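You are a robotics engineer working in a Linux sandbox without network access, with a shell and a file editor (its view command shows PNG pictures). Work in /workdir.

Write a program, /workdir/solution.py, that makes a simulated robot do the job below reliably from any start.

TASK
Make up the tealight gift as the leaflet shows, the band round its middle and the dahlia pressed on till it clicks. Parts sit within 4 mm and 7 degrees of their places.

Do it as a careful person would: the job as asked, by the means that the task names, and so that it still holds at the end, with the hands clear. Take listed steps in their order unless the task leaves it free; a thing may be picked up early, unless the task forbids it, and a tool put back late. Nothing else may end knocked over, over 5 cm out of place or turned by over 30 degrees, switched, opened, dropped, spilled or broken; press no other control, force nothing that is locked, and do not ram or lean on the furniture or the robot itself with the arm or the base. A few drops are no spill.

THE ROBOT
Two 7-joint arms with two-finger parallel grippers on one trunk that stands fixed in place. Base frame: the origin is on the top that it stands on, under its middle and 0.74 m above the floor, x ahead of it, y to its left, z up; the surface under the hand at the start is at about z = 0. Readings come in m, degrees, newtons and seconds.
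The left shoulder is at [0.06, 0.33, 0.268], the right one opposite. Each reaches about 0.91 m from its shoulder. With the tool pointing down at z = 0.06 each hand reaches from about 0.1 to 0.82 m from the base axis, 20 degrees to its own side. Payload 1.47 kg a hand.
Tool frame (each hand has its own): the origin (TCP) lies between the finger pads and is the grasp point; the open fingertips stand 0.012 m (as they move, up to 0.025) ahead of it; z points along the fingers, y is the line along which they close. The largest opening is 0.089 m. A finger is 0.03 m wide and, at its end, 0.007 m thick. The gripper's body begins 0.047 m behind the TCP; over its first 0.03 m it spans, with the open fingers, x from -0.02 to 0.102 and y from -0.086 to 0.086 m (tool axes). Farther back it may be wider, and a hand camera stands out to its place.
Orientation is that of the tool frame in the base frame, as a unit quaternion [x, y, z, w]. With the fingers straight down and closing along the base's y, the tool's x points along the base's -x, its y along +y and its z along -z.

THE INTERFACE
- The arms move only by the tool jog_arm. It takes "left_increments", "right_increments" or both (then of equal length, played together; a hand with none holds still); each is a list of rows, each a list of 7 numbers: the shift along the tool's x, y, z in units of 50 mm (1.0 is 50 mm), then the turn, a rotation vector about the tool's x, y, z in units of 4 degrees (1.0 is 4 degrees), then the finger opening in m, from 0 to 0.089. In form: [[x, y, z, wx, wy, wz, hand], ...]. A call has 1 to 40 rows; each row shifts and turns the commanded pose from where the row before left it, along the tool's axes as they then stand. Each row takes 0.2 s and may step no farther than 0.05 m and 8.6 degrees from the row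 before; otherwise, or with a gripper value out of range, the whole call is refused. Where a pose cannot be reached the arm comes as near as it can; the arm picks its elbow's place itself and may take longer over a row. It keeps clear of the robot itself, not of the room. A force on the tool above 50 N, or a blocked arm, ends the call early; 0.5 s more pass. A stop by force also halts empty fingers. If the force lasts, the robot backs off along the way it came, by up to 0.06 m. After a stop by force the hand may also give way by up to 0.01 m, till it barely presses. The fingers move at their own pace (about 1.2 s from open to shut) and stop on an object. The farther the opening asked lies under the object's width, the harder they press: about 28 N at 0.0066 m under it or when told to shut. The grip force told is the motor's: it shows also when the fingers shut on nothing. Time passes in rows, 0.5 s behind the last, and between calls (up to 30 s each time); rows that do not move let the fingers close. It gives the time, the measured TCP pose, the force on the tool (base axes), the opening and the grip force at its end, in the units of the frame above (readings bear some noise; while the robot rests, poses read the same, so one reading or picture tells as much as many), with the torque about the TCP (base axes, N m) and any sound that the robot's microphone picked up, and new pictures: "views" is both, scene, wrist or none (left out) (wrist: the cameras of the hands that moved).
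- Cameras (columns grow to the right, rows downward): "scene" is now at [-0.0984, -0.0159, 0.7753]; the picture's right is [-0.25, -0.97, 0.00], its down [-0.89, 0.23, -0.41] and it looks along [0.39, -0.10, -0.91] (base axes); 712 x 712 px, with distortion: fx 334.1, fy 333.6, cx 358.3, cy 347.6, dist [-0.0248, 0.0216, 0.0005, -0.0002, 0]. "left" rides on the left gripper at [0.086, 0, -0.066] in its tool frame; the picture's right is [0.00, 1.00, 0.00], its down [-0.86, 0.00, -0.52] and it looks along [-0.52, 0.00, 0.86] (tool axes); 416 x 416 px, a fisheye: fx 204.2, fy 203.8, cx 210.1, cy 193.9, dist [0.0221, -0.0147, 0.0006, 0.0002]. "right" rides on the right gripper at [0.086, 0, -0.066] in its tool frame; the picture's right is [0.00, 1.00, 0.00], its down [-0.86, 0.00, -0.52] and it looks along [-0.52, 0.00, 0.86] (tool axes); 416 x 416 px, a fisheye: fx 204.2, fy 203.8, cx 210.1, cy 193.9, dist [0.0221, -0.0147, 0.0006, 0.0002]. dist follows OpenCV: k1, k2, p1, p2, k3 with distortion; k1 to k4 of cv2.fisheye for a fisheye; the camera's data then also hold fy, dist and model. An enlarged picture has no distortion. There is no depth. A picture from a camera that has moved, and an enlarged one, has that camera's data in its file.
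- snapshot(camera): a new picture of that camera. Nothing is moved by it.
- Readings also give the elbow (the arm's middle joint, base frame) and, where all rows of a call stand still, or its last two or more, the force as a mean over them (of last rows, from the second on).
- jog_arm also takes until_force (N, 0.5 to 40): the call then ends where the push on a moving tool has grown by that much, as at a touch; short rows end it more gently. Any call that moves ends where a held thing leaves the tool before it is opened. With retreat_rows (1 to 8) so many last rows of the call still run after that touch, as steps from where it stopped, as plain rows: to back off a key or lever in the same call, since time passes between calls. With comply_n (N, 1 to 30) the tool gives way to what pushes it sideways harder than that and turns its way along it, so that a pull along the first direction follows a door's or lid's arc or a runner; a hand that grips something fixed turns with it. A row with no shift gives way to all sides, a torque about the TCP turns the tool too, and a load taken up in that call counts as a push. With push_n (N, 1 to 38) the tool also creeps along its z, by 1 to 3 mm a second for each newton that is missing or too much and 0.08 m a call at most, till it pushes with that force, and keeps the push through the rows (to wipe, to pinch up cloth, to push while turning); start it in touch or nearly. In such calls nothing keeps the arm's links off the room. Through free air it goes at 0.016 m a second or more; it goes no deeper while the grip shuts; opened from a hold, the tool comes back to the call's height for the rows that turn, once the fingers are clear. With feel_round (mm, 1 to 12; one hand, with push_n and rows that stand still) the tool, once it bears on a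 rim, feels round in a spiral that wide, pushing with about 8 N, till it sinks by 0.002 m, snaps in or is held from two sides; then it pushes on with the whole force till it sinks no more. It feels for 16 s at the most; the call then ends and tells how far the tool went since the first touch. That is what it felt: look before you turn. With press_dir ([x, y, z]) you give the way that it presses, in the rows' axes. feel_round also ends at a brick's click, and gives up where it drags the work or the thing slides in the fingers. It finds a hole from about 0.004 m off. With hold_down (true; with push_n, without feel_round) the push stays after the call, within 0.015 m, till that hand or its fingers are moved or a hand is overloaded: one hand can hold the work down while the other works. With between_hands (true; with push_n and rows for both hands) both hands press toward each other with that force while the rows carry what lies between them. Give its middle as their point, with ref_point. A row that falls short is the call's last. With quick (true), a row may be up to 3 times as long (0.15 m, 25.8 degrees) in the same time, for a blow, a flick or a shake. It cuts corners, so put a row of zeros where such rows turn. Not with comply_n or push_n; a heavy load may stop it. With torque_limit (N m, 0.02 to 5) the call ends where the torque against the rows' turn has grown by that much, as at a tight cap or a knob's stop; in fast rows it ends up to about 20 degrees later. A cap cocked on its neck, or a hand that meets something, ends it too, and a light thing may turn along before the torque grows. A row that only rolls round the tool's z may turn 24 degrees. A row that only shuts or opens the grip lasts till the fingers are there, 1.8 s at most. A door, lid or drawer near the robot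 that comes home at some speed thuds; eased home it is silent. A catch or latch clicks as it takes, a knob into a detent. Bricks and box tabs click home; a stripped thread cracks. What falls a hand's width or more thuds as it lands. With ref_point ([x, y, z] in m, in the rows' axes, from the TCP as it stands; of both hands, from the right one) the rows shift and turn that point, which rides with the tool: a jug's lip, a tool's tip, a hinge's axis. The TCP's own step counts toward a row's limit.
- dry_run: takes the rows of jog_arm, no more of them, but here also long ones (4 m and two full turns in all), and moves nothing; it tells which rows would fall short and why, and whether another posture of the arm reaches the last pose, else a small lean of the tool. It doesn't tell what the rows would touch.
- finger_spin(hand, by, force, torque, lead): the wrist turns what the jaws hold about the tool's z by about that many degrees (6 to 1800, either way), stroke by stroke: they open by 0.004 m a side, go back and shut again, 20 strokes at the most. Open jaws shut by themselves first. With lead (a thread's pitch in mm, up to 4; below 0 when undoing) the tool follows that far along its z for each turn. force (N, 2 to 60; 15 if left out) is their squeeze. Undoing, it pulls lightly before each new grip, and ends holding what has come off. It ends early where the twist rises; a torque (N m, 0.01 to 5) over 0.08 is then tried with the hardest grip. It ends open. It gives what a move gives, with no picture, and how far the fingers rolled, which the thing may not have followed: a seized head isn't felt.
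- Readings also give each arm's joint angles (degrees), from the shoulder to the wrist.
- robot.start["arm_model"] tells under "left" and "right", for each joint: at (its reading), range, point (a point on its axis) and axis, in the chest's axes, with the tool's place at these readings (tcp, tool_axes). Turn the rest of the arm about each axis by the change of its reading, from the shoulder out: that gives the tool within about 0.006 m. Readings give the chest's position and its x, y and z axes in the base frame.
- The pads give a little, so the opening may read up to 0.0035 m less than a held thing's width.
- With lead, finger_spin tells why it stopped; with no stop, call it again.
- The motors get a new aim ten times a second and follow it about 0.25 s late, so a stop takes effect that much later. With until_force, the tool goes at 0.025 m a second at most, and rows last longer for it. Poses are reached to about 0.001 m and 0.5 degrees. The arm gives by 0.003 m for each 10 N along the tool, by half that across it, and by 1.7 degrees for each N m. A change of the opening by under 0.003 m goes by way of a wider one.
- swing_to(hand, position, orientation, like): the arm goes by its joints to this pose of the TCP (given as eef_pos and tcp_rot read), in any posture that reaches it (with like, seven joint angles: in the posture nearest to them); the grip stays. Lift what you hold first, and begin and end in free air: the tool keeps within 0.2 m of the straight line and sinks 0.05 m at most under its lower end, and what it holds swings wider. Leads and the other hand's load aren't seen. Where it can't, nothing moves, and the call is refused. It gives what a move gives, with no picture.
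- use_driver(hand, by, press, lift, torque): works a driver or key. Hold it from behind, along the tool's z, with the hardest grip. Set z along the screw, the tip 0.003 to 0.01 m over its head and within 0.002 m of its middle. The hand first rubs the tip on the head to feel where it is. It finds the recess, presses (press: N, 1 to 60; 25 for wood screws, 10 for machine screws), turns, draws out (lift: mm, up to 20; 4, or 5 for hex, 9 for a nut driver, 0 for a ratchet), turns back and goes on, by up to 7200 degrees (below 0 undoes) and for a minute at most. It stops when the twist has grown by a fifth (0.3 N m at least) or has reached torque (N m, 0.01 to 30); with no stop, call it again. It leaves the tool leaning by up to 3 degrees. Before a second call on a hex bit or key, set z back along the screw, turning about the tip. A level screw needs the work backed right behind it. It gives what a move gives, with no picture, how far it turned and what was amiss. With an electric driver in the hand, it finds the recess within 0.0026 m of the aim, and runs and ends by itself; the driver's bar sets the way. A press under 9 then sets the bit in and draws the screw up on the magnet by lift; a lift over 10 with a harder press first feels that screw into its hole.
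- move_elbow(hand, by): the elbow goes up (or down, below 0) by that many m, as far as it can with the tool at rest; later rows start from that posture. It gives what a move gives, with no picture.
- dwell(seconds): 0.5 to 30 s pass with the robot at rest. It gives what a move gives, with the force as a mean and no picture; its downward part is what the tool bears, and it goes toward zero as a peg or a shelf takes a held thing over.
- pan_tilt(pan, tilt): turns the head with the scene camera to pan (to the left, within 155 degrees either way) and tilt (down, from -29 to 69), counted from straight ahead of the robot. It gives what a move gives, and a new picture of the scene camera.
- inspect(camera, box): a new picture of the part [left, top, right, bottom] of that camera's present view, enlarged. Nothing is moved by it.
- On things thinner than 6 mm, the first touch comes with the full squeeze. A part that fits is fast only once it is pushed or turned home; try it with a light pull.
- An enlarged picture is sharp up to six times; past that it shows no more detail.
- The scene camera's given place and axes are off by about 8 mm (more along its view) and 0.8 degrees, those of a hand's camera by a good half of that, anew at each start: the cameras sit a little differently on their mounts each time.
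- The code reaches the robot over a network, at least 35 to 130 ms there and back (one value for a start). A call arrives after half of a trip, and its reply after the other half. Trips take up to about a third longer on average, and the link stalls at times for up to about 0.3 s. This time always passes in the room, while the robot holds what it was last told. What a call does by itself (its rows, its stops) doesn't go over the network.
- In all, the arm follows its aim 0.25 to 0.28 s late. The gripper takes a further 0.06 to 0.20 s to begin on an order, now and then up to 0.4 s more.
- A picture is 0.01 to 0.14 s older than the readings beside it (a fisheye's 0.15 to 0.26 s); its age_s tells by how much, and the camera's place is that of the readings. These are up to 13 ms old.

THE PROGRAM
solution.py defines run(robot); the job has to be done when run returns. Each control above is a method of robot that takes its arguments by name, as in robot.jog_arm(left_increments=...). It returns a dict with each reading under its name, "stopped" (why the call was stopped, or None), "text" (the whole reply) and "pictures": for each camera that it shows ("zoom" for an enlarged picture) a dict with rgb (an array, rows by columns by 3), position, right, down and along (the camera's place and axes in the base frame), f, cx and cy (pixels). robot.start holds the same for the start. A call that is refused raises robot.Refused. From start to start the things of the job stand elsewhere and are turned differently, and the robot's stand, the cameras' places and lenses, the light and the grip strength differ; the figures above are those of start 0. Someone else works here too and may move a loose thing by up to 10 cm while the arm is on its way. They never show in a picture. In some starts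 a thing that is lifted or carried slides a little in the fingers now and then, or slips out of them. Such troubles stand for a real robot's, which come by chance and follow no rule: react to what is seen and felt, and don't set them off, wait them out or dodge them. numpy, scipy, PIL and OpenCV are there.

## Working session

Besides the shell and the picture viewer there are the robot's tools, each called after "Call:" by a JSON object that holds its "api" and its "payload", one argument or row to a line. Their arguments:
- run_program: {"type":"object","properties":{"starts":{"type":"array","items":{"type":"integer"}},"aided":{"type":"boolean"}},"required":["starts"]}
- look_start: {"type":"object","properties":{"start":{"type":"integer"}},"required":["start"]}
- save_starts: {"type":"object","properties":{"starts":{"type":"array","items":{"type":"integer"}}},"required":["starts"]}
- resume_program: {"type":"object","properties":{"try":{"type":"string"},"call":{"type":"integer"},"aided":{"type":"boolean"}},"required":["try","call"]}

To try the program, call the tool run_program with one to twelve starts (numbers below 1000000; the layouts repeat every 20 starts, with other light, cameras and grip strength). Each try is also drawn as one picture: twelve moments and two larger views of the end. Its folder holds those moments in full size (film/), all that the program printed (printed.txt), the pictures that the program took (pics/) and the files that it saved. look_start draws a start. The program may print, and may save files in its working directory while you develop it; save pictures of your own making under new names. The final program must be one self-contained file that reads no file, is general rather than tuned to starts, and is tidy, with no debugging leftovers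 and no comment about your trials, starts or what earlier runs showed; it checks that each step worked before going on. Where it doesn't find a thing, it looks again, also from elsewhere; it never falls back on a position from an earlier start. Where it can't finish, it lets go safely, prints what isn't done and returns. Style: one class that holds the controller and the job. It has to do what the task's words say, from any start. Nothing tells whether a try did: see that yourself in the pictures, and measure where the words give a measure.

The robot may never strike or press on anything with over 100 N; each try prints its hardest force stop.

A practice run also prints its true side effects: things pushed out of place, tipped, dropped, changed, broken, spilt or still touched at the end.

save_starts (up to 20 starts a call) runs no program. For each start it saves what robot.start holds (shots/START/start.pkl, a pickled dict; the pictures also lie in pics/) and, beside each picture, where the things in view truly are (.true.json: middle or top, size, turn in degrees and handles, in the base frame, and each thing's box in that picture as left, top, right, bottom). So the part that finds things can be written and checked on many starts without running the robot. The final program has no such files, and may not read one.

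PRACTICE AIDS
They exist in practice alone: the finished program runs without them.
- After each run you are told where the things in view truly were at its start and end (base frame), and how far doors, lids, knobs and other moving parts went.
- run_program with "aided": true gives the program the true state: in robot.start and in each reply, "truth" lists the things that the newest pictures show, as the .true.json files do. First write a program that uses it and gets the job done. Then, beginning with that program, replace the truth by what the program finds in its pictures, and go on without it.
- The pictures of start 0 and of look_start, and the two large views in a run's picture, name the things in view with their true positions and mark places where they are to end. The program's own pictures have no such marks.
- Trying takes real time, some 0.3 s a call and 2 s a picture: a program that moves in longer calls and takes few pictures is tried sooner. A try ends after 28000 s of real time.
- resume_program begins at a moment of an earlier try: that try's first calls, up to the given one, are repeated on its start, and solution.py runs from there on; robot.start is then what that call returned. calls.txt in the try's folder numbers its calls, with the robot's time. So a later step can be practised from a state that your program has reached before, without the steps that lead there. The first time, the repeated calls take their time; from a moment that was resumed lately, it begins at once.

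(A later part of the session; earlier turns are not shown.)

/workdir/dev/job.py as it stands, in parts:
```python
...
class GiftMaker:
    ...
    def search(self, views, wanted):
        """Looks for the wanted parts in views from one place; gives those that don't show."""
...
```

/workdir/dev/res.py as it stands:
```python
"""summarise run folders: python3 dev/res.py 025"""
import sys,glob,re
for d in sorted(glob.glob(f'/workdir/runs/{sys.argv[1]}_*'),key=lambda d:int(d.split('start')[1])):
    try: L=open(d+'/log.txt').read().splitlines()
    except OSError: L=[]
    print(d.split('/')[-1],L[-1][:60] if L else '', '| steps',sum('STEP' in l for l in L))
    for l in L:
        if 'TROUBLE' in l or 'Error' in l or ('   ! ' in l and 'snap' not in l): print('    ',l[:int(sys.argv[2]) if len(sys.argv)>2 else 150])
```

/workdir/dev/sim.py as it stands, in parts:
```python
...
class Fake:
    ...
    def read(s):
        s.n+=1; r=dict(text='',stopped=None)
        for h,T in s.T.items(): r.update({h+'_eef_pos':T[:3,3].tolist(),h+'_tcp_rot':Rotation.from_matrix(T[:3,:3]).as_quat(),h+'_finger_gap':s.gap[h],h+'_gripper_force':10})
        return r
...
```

```bash
cd /workdir; sed -n 143,225p runs/039_start83/log.txt | cut -c1-200; awk '$1>=436 && $1<=478' runs/039_start83/trace.txt | cut -c1-150
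```

```text
[362 447s] STEP the band
[362 447s]  plan box 0 0.0s r c87 o68 lean16 off-72 j7 141
[368 457s]   look box [-0.1  0.1  0. ] 0.9
[373 464s]  held box gap 50.0 13.6N
[374 468s]  plan band 0 0.0s l c50 o73 lean16 off-4 j7 75
[378 473s]   look band [0.3 0.  0. ] 1.0
[379 473s]   look box [-0.7  0.5  0.3] 0.89
[385 482s]  held band gap 54.6 11.4N
[395 502s]   look box [ 0.8  0.  -0.2] 0.7
[402 508s]   look box [-0.3 -0.2 -0. ] 0.76
[410 514s]   look box [-0.1 -0.4 -0.1] 0.75
[414 520s] STEP the band
[414 520s]  plan box 0 0.0s r c19 o68 lean0 off-50 j7 -30
[424 534s]   pose box 2 [301.2  40.3   9.5] y90.5 t0.0 0.87 moved 0.6
[424 534s]   look band [0.1 0.2 0.1] 0.99
[424 534s] STEP the dahlia
[424 534s]  plan dahlia 12 0.1s l c63 o58 lean10 off1 j7 12 -> [301.9  39.4  33.8] y105.9 t0.0
[433 547s]   pose dahlia 2 [ 269.6 -331.2    8. ] y8.1 t0.0 0.86 moved 2.5
[433 547s]  plan dahlia 12 0.1s l c37 o58 lean10 off1 j7 -10 -> [301.9  39.4  33.8] y105.9 t0.0
[436 550s]   look dahlia [ 0.1 -0.5  0. ] 0.89
[440 556s]  held dahlia gap 39.6 9.0N
[444 563s]   grip dahlia [ 0.6  0.   0.4 -0.  -0.4 -0. ] 0.71
[445 563s]   look band [-0.8 -0.1  0. ] 1.0
[456 572s]    ! jog_arm ['heard: snap'] 1.2 [array([ 49,  -4,   1, 155,  13,  19, -36]), array([-22, -36,  -1, 111,   0, 104, -22])]
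[457 574s]  lowered False [-0.7 -0.2  2.9 -0.  -0.   0. ] z65.7
[461 578s]   grip dahlia [-0.5  0.1 -1.7 -0.  -0.2 -0. ] 0.72
[462 578s]   look band [-3.  -1.6 -0.3] 0.52
[473 588s]  lowered True [-0.4  0.4  0.   0.2  0.3 -0. ] z65.5
[474 588s]    ! jog_arm [] 9.5 [array([ 49,  -4,   1, 156,  16,  18, -40]), array([-22, -36,  -1, 111,   0, 104, -22])]
[482 596s]   found box [296.  50.   8.] y88.0 t0.0 0.47
[482 596s]   found dahlia [292. -10.   8.] y0.0 t0.0 0.28
[482 596s] missing ['dahlia'] 0.9s
[484 600s]   found dahlia [288.  16.   8.] y0.0 t0.0 0.28
[484 600s] missing ['dahlia'] 0.2s
[485 600s]   found dahlia [274. -20.   8.] y0.0 t0.0 0.23
[485 600s] missing ['dahlia'] 0.2s
[488 603s]   found dahlia [282.  78.   8.] y0.0 t0.0 0.26
[488 603s] missing ['dahlia'] 0.1s
[492 609s]   found dahlia [282.  84.   8.] y0.0 t0.0 0.29
[492 609s] missing ['dahlia'] 0.2s
[492 609s] STEP the band
[492 609s]  plan box 0 0.0s r c78 o68 lean16 off-72 j7 140
[496 615s]   look box [ 3.3  1.9 -0.5] 0.9
[500 621s]  held box gap 49.9 13.3N
[500 621s]  plan band 0 0.0s l c63 o73 lean16 off-4 j7 140
[504 626s]   look band [ 3.8  1.9 -0. ] 0.86
[505 626s]   look box [-0.1 -0.3 -0.1] 0.82
[508 632s]  held band gap 55.0 11.5N
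[514 637s]   look box [0.5 0.5 0. ] 0.77
[518 640s]   look box [-0.5 -0.2 -0. ] 0.7
[521 643s]   look box [ 0. -0. -0.] 0.72
[525 648s] STEP the band
[525 648s]  plan box 0 0.1s r c19 o68 lean0 off-50 j7 -30
[535 662s]   pose box 2 [299.5  40.1   9.5] y90.5 t0.0 0.87 moved 0.5
[535 662s]   look band [-0.5 -0.2  0. ] 0.83
[535 662s] STEP the dahlia
[535 662s]  plan dahlia 12 0.5s r c47 o58 lean10 off1 j7 42 -> [300.   39.7  33.8] y-164.2 t0.0
[542 672s]   pose dahlia 2 [300.   40.   31.2] y105.9 t0.0 0.58 moved 2.9
[545 675s]   pose dahlia 3 [299.9  40.1  31.2] y105.8 t0.0 0.49 moved 2.8
[545 675s] STEP the dahlia
[545 675s]  plan dahlia 0 0.1s r c37 o58 lean0 off-0 j7 41
[548 697s]   look dahlia [ 1.8 -0.1 -0. ] 0.72
[552 702s]  held dahlia gap 39.5 9.7N
[561 710s]   found box [296.  42.   8.] y92.0 t0.0 0.49
[561 710s]   found dahlia [290. -16.   8.] y0.0 t0.0 0.3
[561 710s] missing ['dahlia'] 0.8s
[563 714s]   found dahlia [288.  12.   8.] y0.0 t0.0 0.3
[563 714s] missing ['dahlia'] 0.2s
[564 714s]   found dahlia [276. -24.   8.] y0.0 t0.0 0.24
[564 714s] missing ['dahlia'] 0.1s
[567 717s]   found dahlia [282.  74.   8.] y0.0 t0.0 0.24
[567 717s] missing ['dahlia'] 0.4s
[571 724s]   found dahlia [282.  80.   8.] y0.0 t0.0 0.29
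[571 724s] missing ['dahlia'] 0.1s
[571 724s] STEP the dahlia
[571 724s]  plan dahlia 12 0.4s r c56 o58 lean0 off-0 j7 -109 -> [300.   39.7  33.8] y-14.2 t0.0
[577 731s]   pose dahlia 2 [300.1  40.1  29.6] y-164.1 t0.0 0.43 moved 1.6
[580 734s]   pose dahlia 3 [300.   40.3  34.3] y-163.6 t0.4 0.59 moved 1.6
[580 734s] STEP the dahlia
[580 734s]  plan dahlia 0 0.1s r c47 o58 lean0 off-0 j7 -19
[584 758s]   look dahlia [ 0.6  0.1 -0.6] 0.7
[589 765s]  held dahlia gap 39.7 9.0N
[598 774s]   found box [294.  40.   8.] y94.0 t0.0 0.48
437 jog_arm l 4 [ 269.9 -331.3   60. ] [98.1 10.1  0.2] F [-1.0, 0.5, -0.1] g 58.2 0.1 [66 48  8 78 -6 45 -7] 
438 jog_arm l 5 [ 269.  -331.4   36.9] [98.1  9.8 -0. ] F [0.1, 0.4, 1.2] g 58.2 0.0 [66 50  8 77 -6 43 -7] 
439 jog_arm l 1 [ 270.7 -330.5   37.4] [98.1  9.9 -0.1] F [0.4, -0.4, 0.5] g 58.2 0.1 [66 50  8 78 -6 43 -7] 
440 jog_arm l 1 [ 270.7 -330.5   37.4] [98.1  9.9 -0.1] F [0.1, -0.1, 0.8] g 39.6 9.0 [66 50  8 78 -6 43 -7] 
441 jog_arm l 4 [ 269.  -330.4   75.5] [98.1  9.9 -0.1] F [-0.1, 0.4, 0.7] g 39.6 9.5 [66 47  8 78 -6 46 -7] 
442 jog_arm l 20 [230.1  56.   76.3] [105.8   9.9  -0. ] F [-1.0, -0.2, 0.4] g 39.6 9.0 [ 53 -16   6 166  12  21 -26] 
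446 jog_arm l 1 [230.   54.8  74.3] [105.7   9.8   0. ] F [0.7, 1.3, 0.1] g 39.6 9.4 [ 53 -16   6 166  12  21 -26] 
447 jog_arm l 4 [305.   40.4  72.3] [105.6  10.4  -0.2] F [0.5, 0.3, 0.3] g 39.6 9.5 [ 49  -4   0 155  12  20 -36] 
448 jog_arm l 1 [301.   40.8  70.1] [106.2  10.3   0.2] F [0.1, 0.0, -0.3] g 39.6 9.6 [ 49  -4   0 156  13  20 -36] 
449 jog_arm l 1 [301.   39.4  69.9] [106.2  10.2   0.2] F [0.7, -0.2, 0.0] g 39.6 9.2 [ 49  -4   0 155  13  20 -36] 
450 jog_arm l 1 [300.   40.5  69.7] [106.2  10.2   0.2] F [0.2, 0.8, -0.6] g 39.6 9.7 [ 49  -4   1 156  13  20 -36] 
451 jog_arm l 1 [302.2  39.5  69.8] [105.6  10.4  -0.3] F [-0.4, -0.3, -0.1] g 39.6 9.9 [ 49  -4   1 155  12  20 -36] 
452 jog_arm l 1 [300.9  40.6  69.5] [105.6  10.4  -0.3] F [0.4, 0.4, 1.2] g 39.6 9.0 [ 49  -4   1 156  12  20 -36] 
453 jog_arm l 1 [300.9  40.7  71. ] [106.2  10.2   0.4] F [0.5, 1.1, -0.7] g 39.6 9.3 [ 49  -5   0 155  13  20 -36] 
454 jog_arm l 1 [301.   40.6  70.9] [105.9  10.3  -0. ] F [0.1, -0.5, -0.1] g 39.6 9.3 [ 49  -5   1 156  12  20 -36] 
455 jog_arm l 1 [302.5  40.3  69.8] [105.9  10.3  -0. ] F [-0.4, -0.6, 0.3] g 39.6 9.0 [ 49  -4   0 155  13  20 -36] 
456 jog_arm l 4 [301.6  39.8  65.9] [105.9  10.2   0. ] F [-1.1, 0.1, 0.5] g 39.6 9.9 [ 49  -4   1 155  13  19 -36] STOP
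457 jog_arm l 3 [302.1  39.7  65.7] [105.9  10.3  -0. ] F [0.4, 1.2, 0.0] g 39.6 9.7 [ 49  -3   1 155  13  19 -36] STOP
458 jog_arm l 1 [300.6  39.8  73.7] [106.   10.3  -0. ] F [0.2, 0.5, -1.1] g 39.6 9.7 [ 49  -5   1 155  12  21 -35] 
459 jog_arm l 4 [354.2  93.4  74.2] [105.9  10.3  -0. ] F [-1.0, 0.6, -1.5] g 39.6 9.4 [ 44  -5  -6 154  15  23 -50] 
463 jog_arm l 1 [354.7  92.1  76.3] [105.9  10.3  -0. ] F [-0.3, -0.7, -2.0] g 39.6 8.8 [ 44  -5  -6 154  14  23 -49] 
464 jog_arm l 4 [299.6  43.6  77.6] [105.6  10.5   0.1] F [-0.3, 0.4, -1.3] g 39.6 8.9 [ 48  -6   1 156  12  22 -36] 
465 jog_arm l 1 [299.7  43.4  71.5] [105.6  10.3   0.1] F [0.3, -0.2, -0.8] g 39.6 9.6 [ 48  -5   1 156  13  20 -37] 
466 jog_arm l 1 [300.9  43.4  72.3] [105.6  10.5   0.1] F [0.1, 1.1, -0.2] g 39.6 9.6 [ 48  -5   1 156  13  20 -37] 
467 jog_arm l 1 [300.7  43.4  72.3] [105.6  10.5   0.1] F [-0.5, 0.3, -0.6] g 39.6 9.4 [ 48  -5   1 156  13  20 -37] 
468 jog_arm l 1 [300.5  43.4  71.5] [105.6  11.   -0.3] F [0.5, 0.4, -0.2] g 39.6 9.5 [ 48  -5   1 157  14  19 -37] 
469 jog_arm l 1 [299.   43.6  71.3] [105.5  10.4  -0.1] F [-0.1, -0.3, -0.9] g 39.6 9.2 [ 48  -5   2 156  13  20 -36] 
470 jog_arm l 1 [300.3  44.8  71.4] [105.6  10.4   0. ] F [0.2, -0.3, -0.8] g 39.6 9.9 [ 48  -5   1 156  13  20 -37] 
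471 jog_arm l 1 [300.3  43.5  70.8] [105.5  10.2   0. ] F [0.4, 0.2, -0.5] g 39.6 9.3 [ 48  -5   1 156  13  20 -37] 
472 jog_arm l 1 [300.3  43.6  70.7] [105.6  10.2   0. ] F [0.0, 0.5, -1.1] g 39.6 9.2 [ 48  -5   1 156  13  20 -37] 
473 jog_arm l 4 [299.8  43.6  65.5] [105.6  10.8   0.2] F [-0.2, 0.5, -0.3] g 39.6 10.1 [ 49  -4   1 156  15  18 -38] STOP
474 jog_arm l 6 [299.9  43.8  62.9] [105.5  10.9   0.3] F [-4.5, -0.3, 8.4] g 39.6 10.1 [ 49  -4   1 156  16  18 -40] 
475 jog_arm l 1 [299.8  44.   62.8] [105.5  10.9   0.3] F [-0.2, -0.9, 0.4] g 50.0 0.1 [ 49  -4   1 156  16  18 -40] 
476 jog_arm l 5 [299.6  44.1 121.6] [105.5  11.    0.3] F [0.0, 0.2, -0.7] g 50.0 0.1 [ 47 -14   2 154  11  31 -35] 
477 jog_arm l 2 [301.2  44.5 160.8] [105.4  11.    0.2] F [-0.6, 0.3, -0.6] g 50.0 0.0 [ 46 -20   2 151   9  39 -33] 
478 swing_to l 0 [299.7 430.4 449.5] [179.9   0.1   0.2] F [0.1, -0.2, -0.2] g 50.0 0.1 [-22 -36  -1 111   0 104 -22] 
```

```bash
cd /workdir; cat > dev/t_low.py <<'EOF'
import glob,re,sys,collections
import numpy as np
D=collections.defaultdict(list)
for d in sorted(glob.glob('/workdir/runs/03[4-9]_*')+glob.glob('/workdir/runs/04*')):
    try: L=open(d+'/log.txt').read().splitlines()
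    except OSError: continue
    held=None;grip=False
    for l in L:
        m=re.search(r'held (\w+)',l)
        if m: held=m.group(1);grip=False
        if '  grip ' in l: grip=True
        m=re.search(r'lowered (\w+) \[(.*?)\] z([\d.]+)',l)
        if m and grip:
            v=[float(x) for x in m.group(2).split()]
            D[held].append((float(m.group(3)),m.group(1),v[2],d.split('/')[-1]))
for k,v in D.items():
    z=np.array([a[0] for a in v if a[1]=='True']); print(k,len(z),np.percentile(z,[0,5,25,50,75,95,100]).round(1)); print('   False:',[(a[0],a[2],a[3]) for a in v if a[1]=='False'])
EOF
python3 dev/t_low.py; sed -n '/STEP the band/,$p' runs/039_start76/log.txt | cut -c1-170 | head -90
```

```text
peach 82 [42.3 44.5 44.9 45.2 45.6 46.1 47.3]
   False: []
ivory 80 [43.7 44.3 44.8 45.1 45.4 45.9 46.4]
   False: []
lid 35 [38.6 38.7 39.6 39.8 40.2 40.7 40.8]
   False: []
dahlia 34 [59.3 59.6 60.1 60.5 61.2 63.3 65.5]
   False: [(65.7, 2.9, '039_start83')]
[292 344s] STEP the band
[292 344s]  plan band 2 0.1s l c77 o73 lean20 off1 j7 -27 -> [364.6 391.9   0. ] y90.6 t0.0
[301 357s]   pose band 2 [ 263.5 -347.4    8. ] y90.5 t0.0 0.98 moved 6.6
[301 357s]  plan band 2 0.1s l c53 o73 lean20 off1 j7 -16 -> [364.6 391.9   0. ] y90.6 t0.0
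[304 360s]   look band [0.3 0.1 0. ] 1.0
[309 367s]  held band gap 54.2 11.6N
[313 379s]  lowered True [-0.3  1.2  0.   0.1 -0.1  0.4] z31.9
[315 382s] STEP the band
[315 382s]  plan band 2 0.0s l c0 o73 lean0 off-0 j7 -100 -> [364.6 391.9   0. ] y90.6 t0.0
[321 386s]   pose band 2 [364.3 391.7   0. ] y90.4 t0.0 1.0 moved 0.9
[321 386s] STEP the band
[321 386s]  plan box 0 0.0s r c61 o68 lean16 off-72 j7 113
[327 395s]   look box [ 0.6 -0.6  0. ] 0.92
[333 404s]  held box gap 49.8 14.1N
[334 411s]  plan band 0 0.0s l c31 o73 lean16 off-4 j7 78
[338 416s]   look band [ 1.3  0.3 -0. ] 1.0
[339 416s]   look box [-1.6 -0.2 -0.1] 0.93
[345 424s]  held band gap 54.5 13.5N
[352 436s] TROUBLE made: drop ('both', 1, 0, 0)
[357 446s] TROUBLE in order the box slipped out of the fingers
[367 457s]   found box [370. 112.   8.] y88.0 t0.0 0.47
[367 457s]   found dahlia [ 148. -134.    8.] y0.0 t0.0 0.61
[367 457s]   found band [372. 112.   8.] y90.0 t0.0 0.82
[367 457s] missing [] 1.7s
[367 457s] STEP the band
[367 457s]  plan band 0 0.0s l c28 o73 lean0 off-0 j7 -55
[374 466s]   pose band 2 [368.9 112.8   8. ] y-89.4 t0.0 1.0 moved 3.1
[374 466s] STEP the dahlia
[374 466s]  plan dahlia 12 0.1s l c22 o58 lean0 off-0 j7 -41 -> [368.9 112.8  33.8] y45.6 t0.0
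[384 477s]   pose dahlia 2 [ 145. -131.    8.] y27.4 t0.0 0.84 moved 4.2
[384 477s]  plan dahlia 12 0.1s l c12 o58 lean0 off-0 j7 -43 -> [368.9 112.8  33.8] y45.6 t0.0
[387 480s]   look dahlia [0.3 0.1 0. ] 0.87
[394 488s]  held dahlia gap 39.6 11.2N
[398 495s]   grip dahlia [ 0.2  0.1 -0.  -0.  -0.2  0. ] 0.6
[399 495s]   look band [-0.2 -0.   0. ] 1.0
[406 501s]    ! jog_arm ['heard: snap'] 1.3 [array([  44,    1,   -9,  148,    0,   31, -100]), array([-22, -36,   0, 111,   0, 104, -22])]
[406 503s]  lowered True [-0.4 -0.5 -0.  -0.1 -0.2  0.1] z60.4
[410 506s]   look dahlia [ 0.2 -0.5 -0. ] 0.69
[410 506s] STEP None
```

```bash
cd /workdir; python3 dev/res.py 039 140 | grep -v "^     .*   ! " | head -90
```

```text
039_start72 [451 648s] STEP None | steps 23
     [86 119s] TROUBLE made: drop ('peach', 1, 0, 12)
     [92 127s] TROUBLE in order the peach slipped out of the fingers
     [143 268s] TROUBLE in grasp the fingers missed the peach
039_start73 [543 872s] STEP None | steps 31
     [119 156s] TROUBLE in grasp the fingers missed the peach
     [202 254s] TROUBLE made: drop ('ivory', 2, 0, 15)
     [208 264s] TROUBLE in order the ivory slipped out of the fingers
     [252 374s] TROUBLE in locate the ivory is not where it was
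     [319 526s] TROUBLE in locate the ivory is not where it was
     [418 678s] TROUBLE in move_together the right hand fell short of its goal
039_start74 [393 541s] STEP None | steps 20
     [209 258s] TROUBLE made: drop ('lid', 1, 30, 8)
     [215 266s] TROUBLE in order the lid slipped out of the fingers
039_start75 [471 641s] STEP None | steps 24
     [309 400s] TROUBLE made: drop ('band', 1, -62, 0)
     [315 411s] TROUBLE in order the band slipped out of the fingers
039_start76 [410 506s] STEP None | steps 20
     [93 120s] TROUBLE in grasp the fingers missed the peach
     [352 436s] TROUBLE made: drop ('both', 1, 0, 0)
     [357 446s] TROUBLE in order the box slipped out of the fingers
039_start77 [468 604s] STEP None | steps 22
     [408 528s] TROUBLE made: drop ('both', 1, 1, 0)
     [413 537s] TROUBLE in order the band slipped out of the fingers
039_start78 [425 572s] STEP None | steps 22
     [98 133s] TROUBLE in order the peach slipped out of the fingers
     [148 191s] TROUBLE in order the peach slipped out of the fingers
     [360 468s] TROUBLE made: drop ('dahlia', 1, 25, 35)
     [366 475s] TROUBLE in order the dahlia slipped out of the fingers
039_start79 [454 593s] STEP None | steps 22
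     [125 155s] TROUBLE made: drop ('peach', 2, 14, 0)
     [131 162s] TROUBLE in order the peach slipped out of the fingers
039_start80 [568 959s] TROUBLE in locate the ivory is not where it was | steps 23
     [91 122s] TROUBLE in grasp the fingers missed the peach
     [194 241s] TROUBLE made: drop ('ivory', 2, 10, 8)
     [200 250s] TROUBLE in order the ivory slipped out of the fingers
     [225 277s] TROUBLE in locate the ivory is not where it was
     [249 322s] TROUBLE in locate the ivory is not where it was
     [284 400s] TROUBLE in check_grip the ivory has shifted in the fingers
     [315 435s] TROUBLE in locate the ivory is not where it was
     [339 480s] TROUBLE in locate the ivory is not where it was
     [364 527s] TROUBLE in locate the ivory is not where it was
     [389 575s] TROUBLE in locate the ivory is not where it was
     [417 654s] TROUBLE in confirm the ivory is not where it was
     [454 744s] TROUBLE in grasp the fingers missed the ivory
     [489 824s] TROUBLE in grasp the fingers missed the ivory
     [515 856s] TROUBLE in locate the ivory is not where it was
     [542 925s] TROUBLE in confirm the ivory is not where it was
     [568 959s] TROUBLE in locate the ivory is not where it was
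039_start81 [348 460s] STEP None | steps 18
     [216 256s] TROUBLE made: drop ('lid', 1, 2, 3)
     [222 263s] TROUBLE in order the lid slipped out of the fingers
039_start82 [557 815s] TROUBLE in fetch the dahlia can't be reached | steps 32
     [185 253s] TROUBLE in grasp the fingers missed the ivory
     [346 483s] TROUBLE made: drop ('dahlia', 1, 40, 5)
     [352 492s] TROUBLE in order the dahlia slipped out of the fingers
     [377 519s] TROUBLE in set_aside the dahlia can't be moved from where it lies
     [392 549s] TROUBLE in fetch the dahlia can't be reached
     [407 572s] TROUBLE in fetch the dahlia can't be reached
     [422 594s] TROUBLE in fetch the dahlia can't be reached
     [437 621s] TROUBLE in fetch the dahlia can't be reached
     [452 646s] TROUBLE in fetch the dahlia can't be reached
     [467 669s] TROUBLE in fetch the dahlia can't be reached
     [482 693s] TROUBLE in fetch the dahlia can't be reached
     [497 717s] TROUBLE in fetch the dahlia can't be reached
     [512 742s] TROUBLE in fetch the dahlia can't be reached
     [527 767s] TROUBLE in fetch the dahlia can't be reached
     [542 792s] TROUBLE in fetch the dahlia can't be reached
     [557 815s] TROUBLE in fetch the dahlia can't be reached
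039_start83 [837 1185s] TROUBLE in fetch the dahlia can't be reached | steps 40
     [70 92s] TROUBLE in order the tray slipped out of the fingers
     [153 186s] TROUBLE made: drop ('peach', 2, 25, 36)
     [159 194s] TROUBLE in order the peach slipped out of the fingers
     [762 1055s] TROUBLE in set_aside the dahlia can't be moved from where it lies
     [777 1100s] TROUBLE in fetch the dahlia can't be reached
     [792 1120s] TROUBLE in fetch the dahlia can't be reached
     [807 1142s] TROUBLE in fetch the dahlia can't be reached
     [822 1164s] TROUBLE in fetch the dahlia can't be reached
     [837 1185s] TROUBLE in fetch the dahlia can't be reached
```

```bash
cd /workdir; grep -n -B14 -A3 "fell short" runs/039_start73/log.txt | cut -c1-170
```

```text
203-[385 631s]   grip lid [ 0.1  0.1 -0.4  0.   0.   0.3] 0.91
204-[386 631s]   look tray [-0.   0.1  0. ] 0.61
205-[392 639s]  lowered True [-0.1 -0.1 -0.   0.   0.1 -0.2] z40.2
206-[394 642s] STEP the lid
207-[394 642s]  plan lid 2 0.1s l c0 o68 lean0 off-0 j7 -39 -> [328.2  -0.1  12.5] y90.4 t0.0
208-[400 648s]   pose lid 2 [328.3  -0.1  12.5] y90.1 t0.0 0.8 moved 0.1
209-[400 648s] STEP the lid
210-[400 648s] STEP the band
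211-[400 648s]  plan band 2 0.2s r c139 o73 lean35 off7 j7 -30 -> [325.9 426.8  -0. ] y-89.7 t0.0
212-[409 663s]   pose band 2 [ 422.7 -304.3    8. ] y34.6 t0.0 0.98 moved 1.4
213-[409 663s]  plan band 2 0.1s r c134 o73 lean35 off7 j7 -31 -> [325.9 426.8  -0. ] y-89.7 t0.0
214-[410 663s]   look band [0.1 0.1 0. ] 1.0
215-[416 671s]  held band gap 54.4 11.6N
216-[418 672s]    ! jog_arm ['right hand out of reach, approached as far as the arm can: row 22 (row 22: joint 1 at its end (1 is at the shoulder); short by 0.012 m and 1
217:[418 678s] TROUBLE in move_together the right hand fell short of its goal
218-[422 687s]  lowered True [ 0.7  0.3 -0.  -0.2 -0.  -0.1] z40.0
219-[430 695s]   found box [328.   2.   8.] y90.0 t0.0 0.63
220-[430 695s]   found dahlia [ 394. -216.    8.] y0.0 t0.0 0.59
```

```bash
cd /workdir; sed -n 216,250p runs/039_start73/log.txt | cut -c1-260; awk '$1>=415 && $1<=423' runs/039_start73/trace.txt | cut -c1-150; cat dev/body.py
```

```text
[418 672s]    ! jog_arm ['right hand out of reach, approached as far as the arm can: row 22 (row 22: joint 1 at its end (1 is at the shoulder); short by 0.012 m and 1.0 degrees)'] 1.3 [array([-22, -36,   0, 112,   0, 104, -22]), array([ 176,  -75,  -93,  123, 
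[418 678s] TROUBLE in move_together the right hand fell short of its goal
[422 687s]  lowered True [ 0.7  0.3 -0.  -0.2 -0.  -0.1] z40.0
[430 695s]   found box [328.   2.   8.] y90.0 t0.0 0.63
[430 695s]   found dahlia [ 394. -216.    8.] y0.0 t0.0 0.59
[430 695s]   found band [ 426. -306.    8.] y34.0 t0.0 0.91
[430 695s] missing [] 1.5s
[430 695s] STEP the band
[430 695s]  plan band 2 0.1s r c185 o73 lean50 off12 j7 151 -> [325.9 426.8  -0. ] y-89.7 t0.0
[437 708s]   pose band 2 [ 422.7 -305.2    8. ] y-145.5 t0.0 1.0 moved 3.4
[437 708s]  plan band 2 0.2s r c174 o73 lean35 off-7 j7 -30 -> [325.9 426.8  -0. ] y90.3 t0.0
[442 716s]   look band [ 0.9 -0.2 -0.1] 0.98
[447 723s]  held band gap 54.3 13.8N
[451 736s]  lowered True [-0.4 -0.6 -0.   0.  -0.1 -0.1] z32.9
[453 739s] STEP the band
[453 739s]  plan band 2 0.0s l c8 o73 lean0 off-0 j7 70 -> [325.9 426.8  -0. ] y-89.7 t0.0
[462 752s]   pose band 2 [326.7 424.8  -0. ] y90.2 t0.0 0.98 moved 1.5
[462 752s] STEP the band
[462 752s]  plan box 0 0.0s r c79 o68 lean16 off-72 j7 134
[468 763s]   look box [ 0.2 -0.4 -0. ] 0.86
[472 769s]  held box gap 49.9 15.3N
[473 775s]  plan band 0 0.0s l c39 o73 lean16 off-4 j7 70
[477 780s]   look band [ 0.6  0.  -0. ] 1.0
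[478 780s]   look box [-2.2  0.1 -0.1] 0.94
[482 786s]  held band gap 54.4 12.4N
[493 810s]   look box [1.6 0.  0.1] 0.75
[497 813s]   look box [ 0.4  0.2 -0.2] 0.7
[500 816s]   look box [ 0.1 -0.1  0. ] 0.79
[504 822s] STEP the band
[504 822s]  plan box 0 0.1s r c19 o68 lean0 off-50 j7 -35
[514 837s]   pose box 2 [329.2   3.6   9.5] y88.0 t0.0 0.92 moved 1.2
[514 837s]   look band [-0.2 -0.2 -0.1] 0.98
[514 837s] STEP the dahlia
[514 837s]  plan dahlia 12 0.2s r c17 o58 lean0 off-0 j7 49 -> [329.4   4.   33.8] y135.4 t0.0
[522 848s]   pose dahlia 2 [ 392.3 -213.2    8. ] y29.9 t0.0 0.92 moved 3.3
415 jog_arm r 1 [ 417.4 -308.2   40.1] [-145.4   35.     0.1] F [0.1, 0.8, -0.9] g 72.5 0.1 [  90  -48  -90  165   58  -28 -108] 
416 jog_arm r 1 [ 417.3 -308.2   40.1] [-145.4   35.     0.1] F [0.0, 0.0, -0.4] g 54.4 11.6 [  90  -48  -90  165   58  -28 -108] 
417 jog_arm r 4 [ 417.9 -308.9   73.1] [-145.4   34.9    0. ] F [0.3, 0.4, 0.2] g 54.4 12.1 [  78  -35  -74  164   73  -14 -113] 
418 jog_arm r 37 [365.5 113.3  72.5] [-113.2   34.9   -0. ] F [0.7, -0.2, 0.7] g 54.4 12.2 [ 176  -75  -93  123   71  -59 -119] 
419 jog_arm r 1 [365.5 113.3  73. ] [-113.2   35.    -0.1] F [0.2, 0.0, 0.9] g 54.4 11.5 [ 175  -75  -93  123   71  -59 -119] 
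420 jog_arm r 22 [ 416.3 -307.7   70.3] [-145.7   35.    -0.3] F [-0.5, 0.6, 1.1] g 54.4 11.9 [  92  -81  -82  158   78  -57 -136] 
421 jog_arm r 2 [ 417.5 -308.7   55.5] [-145.5   34.9   -0.1] F [0.2, 0.6, 0.1] g 54.4 11.8 [  92  -81  -85  159   74  -56 -135] 
422 jog_arm r 6 [ 416.9 -308.8   40. ] [-145.6   34.9   -0.3] F [-0.4, 0.6, 0.6] g 54.4 12.5 [  92  -81  -89  159   70  -56 -134] STOP
423 jog_arm r 1 [ 416.9 -309.2   39.9] [-145.6   34.9   -0.3] F [-0.1, -0.5, -0.1] g 64.6 0.1 [  92  -81  -89  159   70  -56 -134] 


# ---------------------------------------------------------------- the robot's build

DOWN = pose(pitch=180)
HALF_TURN = pose(yaw=180)
MOUNT = pose((0.0865, 0, -0.0663), pitch=-31.15) @ pose(yaw=90)
UPPER_ARM, FOREARM, WRIST_OFFSET, HAND_LENGTH = 0.2977, 0.3512, 0.076, 0.247
# The head's pole, the arms' bases and the upper arms as they stand when parked, each with a margin.
TRUNK = shape([drum(radius, top, low) + (x, y, 0) for x, y, radius, low, top in (
    (0, 0, 58, 0, 30), (0, 0, 42, 0, 700), (60, 330, 72, 0, 700), (60, -330, 72, 0, 700),
    (76, 256, 68, 210, 700), (76, -256, 68, 210, 700))], spacing=25)
# The leaflet that leans behind the board, and the wall on the right, in the board's frame.
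BACKDROP = shape([np.vstack([corners((172, 420), (-255, 255), (-8,)), corners((362, 420), (-255, 255), (257,))]),
                  corners((-400, 400), (-700, -630), (-8, 900))], spacing=25)


def fingertip(opening):
    """How far the fingertips stand ahead of the TCP."""
    return np.interp(opening, [25, 40, 55, 70, 88.6], [25, 24.1, 22, 18.8, 12.4])


def finger_solids(narrow, wide):
    tip = fingertip(narrow)
    return [np.vstack([corners((-15.5, 15.5), (s * narrow / 2, s * (wide / 2 + 7.5)), (tip,)),
                       corners((-17, 17), (s * narrow / 2, s * (wide / 2 + 25)), (tip - 60,))]) for s in (1, -1)]


@cache
def hand_shape(narrow, wide):
    """The room that a hand takes with its fingers anywhere between two openings."""
    linkage, camera = corners((-25, 25), (-86, 86), (-47, -95)), corners((0, 105), (-22, 22), (-47, -100))
    return shape(finger_solids(narrow, wide) + [linkage, camera, drum(52, -80, -300, 8)], spacing=7)


def grasp_pose(width, height, offset, lean):
    """The tool in a part's frame, with the fingertips' lowest corner at the given height."""
    tip = fingertip(width)
    T = DOWN @ pose(pitch=lean) @ shift(x=np.clip(0.35 * lean, -7, 7), z=-tip)
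    return shift(offset, 0, height - apply(T, corners((-15, 15), (0,), (tip,)) * MM)[:, 2].min() / MM) @ T


def shoulder(hand):
    T = np.eye(4)
    T[:3, 3] = 0.06, 0.33 * hand.side, 0.268
    return T


def azimuth(hand, T):
    return np.degrees(np.arctan2(T[1, 3] - 0.33 * hand.side, T[0, 3] - 0.06))


def wrist_angle(hand, T):
    """The last joint's angle when the elbow is up."""
    return wrap(180 + hand.side * (heading(T @ DOWN) - azimuth(hand, T)))


def strain(hand, T):
    """How awkward a tool pose is for an arm: 0 when easy, infinite when out of reach or behind the head's pole."""
    base = shoulder(hand)[:3, 3]
    arm = T[:3, 3] - HAND_LENGTH * T[:3, 2] - base
    along = arm @ T[:3, 2]
    span = np.hypot(along, np.sqrt(arm @ arm - along ** 2) - WRIST_OFFSET)
    pole = np.linalg.norm(base[:2] + arm[:2] * np.clip(-(base[:2] @ arm[:2]) / (arm[:2] @ arm[:2]), 0, 1))
    margin = min(span - 0.141, UPPER_ARM + FOREARM - span, 2 * (pole - 0.07)) / MM
    wrist = abs(wrist_angle(hand, T))
    return np.inf if margin < 12 or wrist > 166 else max(0, 70 - margin) + max(0, wrist - 120)


def posture(hand, T):
    """Approximate joint angles for a tool pose, with the elbow up."""
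    arm = T[:3, 3] - HAND_LENGTH * T[:3, 2] - shoulder(hand)[:3, 3]
    out = np.hypot(*arm[:2])
    a, b, c = UPPER_ARM, FOREARM, np.clip(np.hypot(out - WRIST_OFFSET, arm[2]), 0.141, 0.648)
    lift = np.degrees(np.arctan2(out - WRIST_OFFSET, arm[2]) - np.arccos((a * a + c * c - b * b) / (2 * a * c))) - 10.2
    elbow = 202.9 - np.degrees(np.arccos((a * a + b * b - c * c) / (2 * a * b)))
    bend = 180 - lift - elbow - np.degrees(np.arcsin(T[:2, 2] @ arm[:2] / out))
    return [float(angle) for angle in (-hand.side * np.degrees(np.arctan2(arm[1], arm[0])), lift, 0, elbow, 0, bend,
                                       wrist_angle(hand, T))]


def twist(hand, a, b):
    """The turn about the vertical from one tool pose to another, the way round that the wrist allows."""
    rough = hand.side * (wrist_angle(hand, b) - wrist_angle(hand, a)) + azimuth(hand, b) - azimuth(hand, a)
    return rough + wrap(heading(b @ inv(a)) - rough)


def path_length(hand, a, b, step, turn):
    """How many steps of at most the given shift and turn lead from one tool pose to another."""
    spin = twist(hand, a, b)
    angle = abs(spin) + np.linalg.norm(difference(pose(yaw=spin) @ a, b)[3:])
    return int(max(np.linalg.norm(b[:3, 3] - a[:3, 3]) / MM / step, angle / turn)) + 1


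def straight_path(hand, a, b, n):
    spin = twist(hand, a, b)
    main = np.array([*(b[:3, 3] - a[:3, 3]), 0, 0, np.radians(spin)])
    rest = np.append([0, 0, 0], np.radians(difference(pose(yaw=spin) @ a, b)[3:]))
    return [shifted(a, np.eye(3), main * k / n) @ motion(rest * k / n) for k in range(n + 1)]


def swing_path(hand, a, b, n=12):
    """About the way that the tool takes when the arm moves by its joints."""
    sweep = azimuth(hand, b) - azimuth(hand, a)
    turns = [shoulder(hand) @ pose(yaw=sweep * k / n) @ inv(shoulder(hand)) for k in range(n + 1)]
    return [turn @ T for turn, T in zip(turns, straight_path(hand, a, inv(turns[-1]) @ b, n))]


def at_least(z, T):
    return shift(z=max(0, z - T[2, 3] / MM)) @ T
```

```bash
cd /workdir; for s in 73 76 80 82; do grep -B4 -A12 "fingers missed" runs/039_start$s/log.txt | head -17 | grep -v "found \(lid\|tray\|dahlia\|band\)" | cut -c1-130; echo; done; sed -n '/made: drop/,$p' runs/039_start82/log.txt | head -30 | cut -c1-150
```

```text
[106 140s]  plan peach 2 0.0s l c9 o56 lean0 off-0 j7 -32 -> [327.9 -59.5  10. ] y90.1 t0.0
[112 146s]   pose peach 2 [ 356.8 -143.6    8. ] y0.0 t0.0 1.0 moved 1.2
[112 146s]  plan peach 2 0.1s l c3 o56 lean0 off-0 j7 -32 -> [327.9 -59.5  10. ] y90.1 t0.0
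[113 146s]   look peach [-0.5 -0.1  0. ] 1.0
[119 156s] TROUBLE in grasp the fingers missed the peach
[125 159s]   found peach [ 264. -120.    8.] y0.0 t0.0 0.8
[125 159s]   found ivory [358. 294.   8.] y0.0 t0.0 0.81
[125 159s]   found ivory [436. -58.   8.] y0.0 t0.0 0.8
[125 159s] missing [] 2.2s
[125 159s] STEP the peach tealights
[125 159s]  plan peach 2 0.2s r c23 o56 lean0 off-0 j7 -119 -> [327.9 -59.5  10. ] y-89.9 t0.0
[131 170s]   pose peach 2 [ 262.  -118.4    8. ] y-180.0 t0.0 1.0 moved 2.6
[131 170s]  plan peach 2 0.2s r c14 o56 lean0 off-0 j7 31 -> [327.9 -59.5  10. ] y-89.9 t0.0

[76 101s]  plan peach 2 0.1s r c15 o56 lean0 off-0 j7 -40 -> [ 370.8 -180.9   10. ] y-89.8 t0.0
[83 108s]   pose peach 2 [423.9  99.9   8. ] y0.0 t0.0 1.0 moved 1.9
[83 108s]  plan peach 2 0.1s r c9 o56 lean0 off-0 j7 -40 -> [ 370.8 -180.9   10. ] y-89.8 t0.0
[86 112s]   look peach [-0.1 -0.1  0. ] 1.0
[93 120s] TROUBLE in grasp the fingers missed the peach
[99 124s]   found peach [220. 204.   8.] y0.0 t0.0 0.82
[99 124s]   found peach [398.  32.   8.] y0.0 t0.0 0.81
[99 124s]   found ivory [154. 188.   8.] y0.0 t0.0 0.84
[99 124s]   found ivory [342. 110.   8.] y0.0 t0.0 0.81
[99 124s] missing [] 2.4s
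[99 124s] STEP the peach tealights
[99 124s]  plan peach 2 0.1s l c25 o56 lean0 off-0 j7 -4 -> [ 370.8 -180.9   10. ] y90.2 t0.0
[105 133s]   pose peach 2 [397.1  32.6   8. ] y0.0 t0.0 1.0 moved 1.1

[75 103s]  plan peach 2 0.1s l c11 o56 lean0 off-0 j7 -68 -> [328.3  59.6  10. ] y89.8 t0.0
[82 111s]   pose peach 2 [455.8 169.8   8. ] y-0.0 t0.0 0.98 moved 1.8
[82 111s]  plan peach 2 0.0s l c5 o56 lean0 off-0 j7 -68 -> [328.3  59.6  10. ] y89.8 t0.0
[85 114s]   look peach [-0.2  0.1 -0. ] 1.0
[91 122s] TROUBLE in grasp the fingers missed the peach
[97 124s]   found peach [214. 212.   8.] y0.0 t0.0 0.85
[97 124s]   found peach [384. 194.   8.] y0.0 t0.0 0.78
[97 124s]   found ivory [214.  42.   8.] y0.0 t0.0 0.84
[97 124s]   found ivory [374. 252.   8.] y0.0 t0.0 0.78
[97 124s] missing [] 2.5s
[97 124s] STEP the peach tealights
[97 124s]  plan peach 2 0.1s r c23 o56 lean0 off-0 j7 -32 -> [328.3  59.6  10. ] y-90.2 t0.0
[103 136s]   pose peach 2 [384.7 193.8   8. ] y0.0 t0.0 1.0 moved 0.7

[173 238s]  plan ivory 2 0.1s r c9 o56 lean0 off-0 j7 -45 -> [328.1  20.7  10. ] y-90.2 t0.0
[179 245s]   pose peach 2 [458.   64.6   8. ] y0.0 t0.0 1.0 moved 0.6
[179 245s]  plan ivory 2 0.0s r c4 o56 lean0 off-0 j7 -45 -> [328.1  20.7  10. ] y-90.2 t0.0
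[180 245s]   look peach [-0.1 -0.   0. ] 1.0
[185 253s] TROUBLE in grasp the fingers missed the ivory
[191 256s]   found ivory [464. 142.   8.] y0.0 t0.0 0.8
[191 256s] missing [] 2.4s
[191 256s] STEP the ivory tealights
[191 256s]  plan ivory 2 0.1s l c15 o56 lean0 off-0 j7 -65 -> [328.1  20.7  10. ] y89.8 t0.0
[197 266s]   pose peach 2 [463.3 143.8   8. ] y0.0 t0.0 1.0 moved 2.0
[197 266s]  plan ivory 2 0.0s l c6 o56 lean0 off-0 j7 -65 -> [328.1  20.7  10. ] y89.8 t0.0
[198 266s]   look peach [-0.1 -0.   0. ] 1.0
[202 272s]  held ivory gap 38.1 13.2N

[346 483s] TROUBLE made: drop ('dahlia', 1, 40, 5)
[352 492s] TROUBLE in order the dahlia slipped out of the fingers
[358 496s]   found box [326.  -2.   8.] y94.0 t0.0 0.41
[358 496s]   found dahlia [356.   0.   8.] y0.0 t0.0 0.26
[358 496s] missing ['box', 'dahlia'] 0.8s
[360 499s]   found box [318. 112.   8.] y106.0 t0.0 0.09
[360 499s]   found dahlia [350.  68.   8.] y0.0 t0.0 0.23
[360 499s] missing ['box', 'dahlia'] 0.8s
[361 499s]   found box [326. -62.   8.] y88.0 t0.0 0.1
[361 499s]   found dahlia [310. -60.   8.] y0.0 t0.0 0.17
[361 499s] missing ['box', 'dahlia'] 0.8s
[364 504s]   found box [338.  18.   8.] y94.0 t0.0 0.29
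[364 504s]   found dahlia [344.  54.   8.] y0.0 t0.0 0.21
[364 504s] missing ['box', 'dahlia'] 0.8s
[368 510s]   found box [338.  -8.   8.] y88.0 t0.0 0.23
[368 510s]   found dahlia [346.  30.   8.] y0.0 t0.0 0.39
[368 510s] missing ['box', 'dahlia'] 0.7s
[368 510s] STEP the dahlia
[368 510s]  plan dahlia 12 0.1s r c6 o58 lean0 off-0 j7 37 -> [329.4   2.1  33.8] y-165.5 t0.0
[374 516s]   pose dahlia 2 [327.7  15.9  44.6] y64.4 t0.0 0.19 moved 32.1
[377 519s]   pose dahlia 3 [332.6  22.    8. ] y64.5 t0.0 0.66 moved 24.6
[377 519s]  plan dahlia 12 1.0s NONE
[377 519s]  plan dahlia 64 2.8s NONE
[377 519s]  plan dahlia 64 2.9s NONE
[377 519s]  plan dahlia 64 2.7s NONE
[377 519s]  plan dahlia 64 3.2s NONE
[377 519s] TROUBLE in set_aside the dahlia can't be moved from where it lies
[382 535s]   found box [326.  -2.   8.] y94.0 t0.0 0.41
[382 535s]   found dahlia [356.   0.   8.] y0.0 t0.0 0.26
[382 535s] missing ['box', 'dahlia'] 1.0s
```

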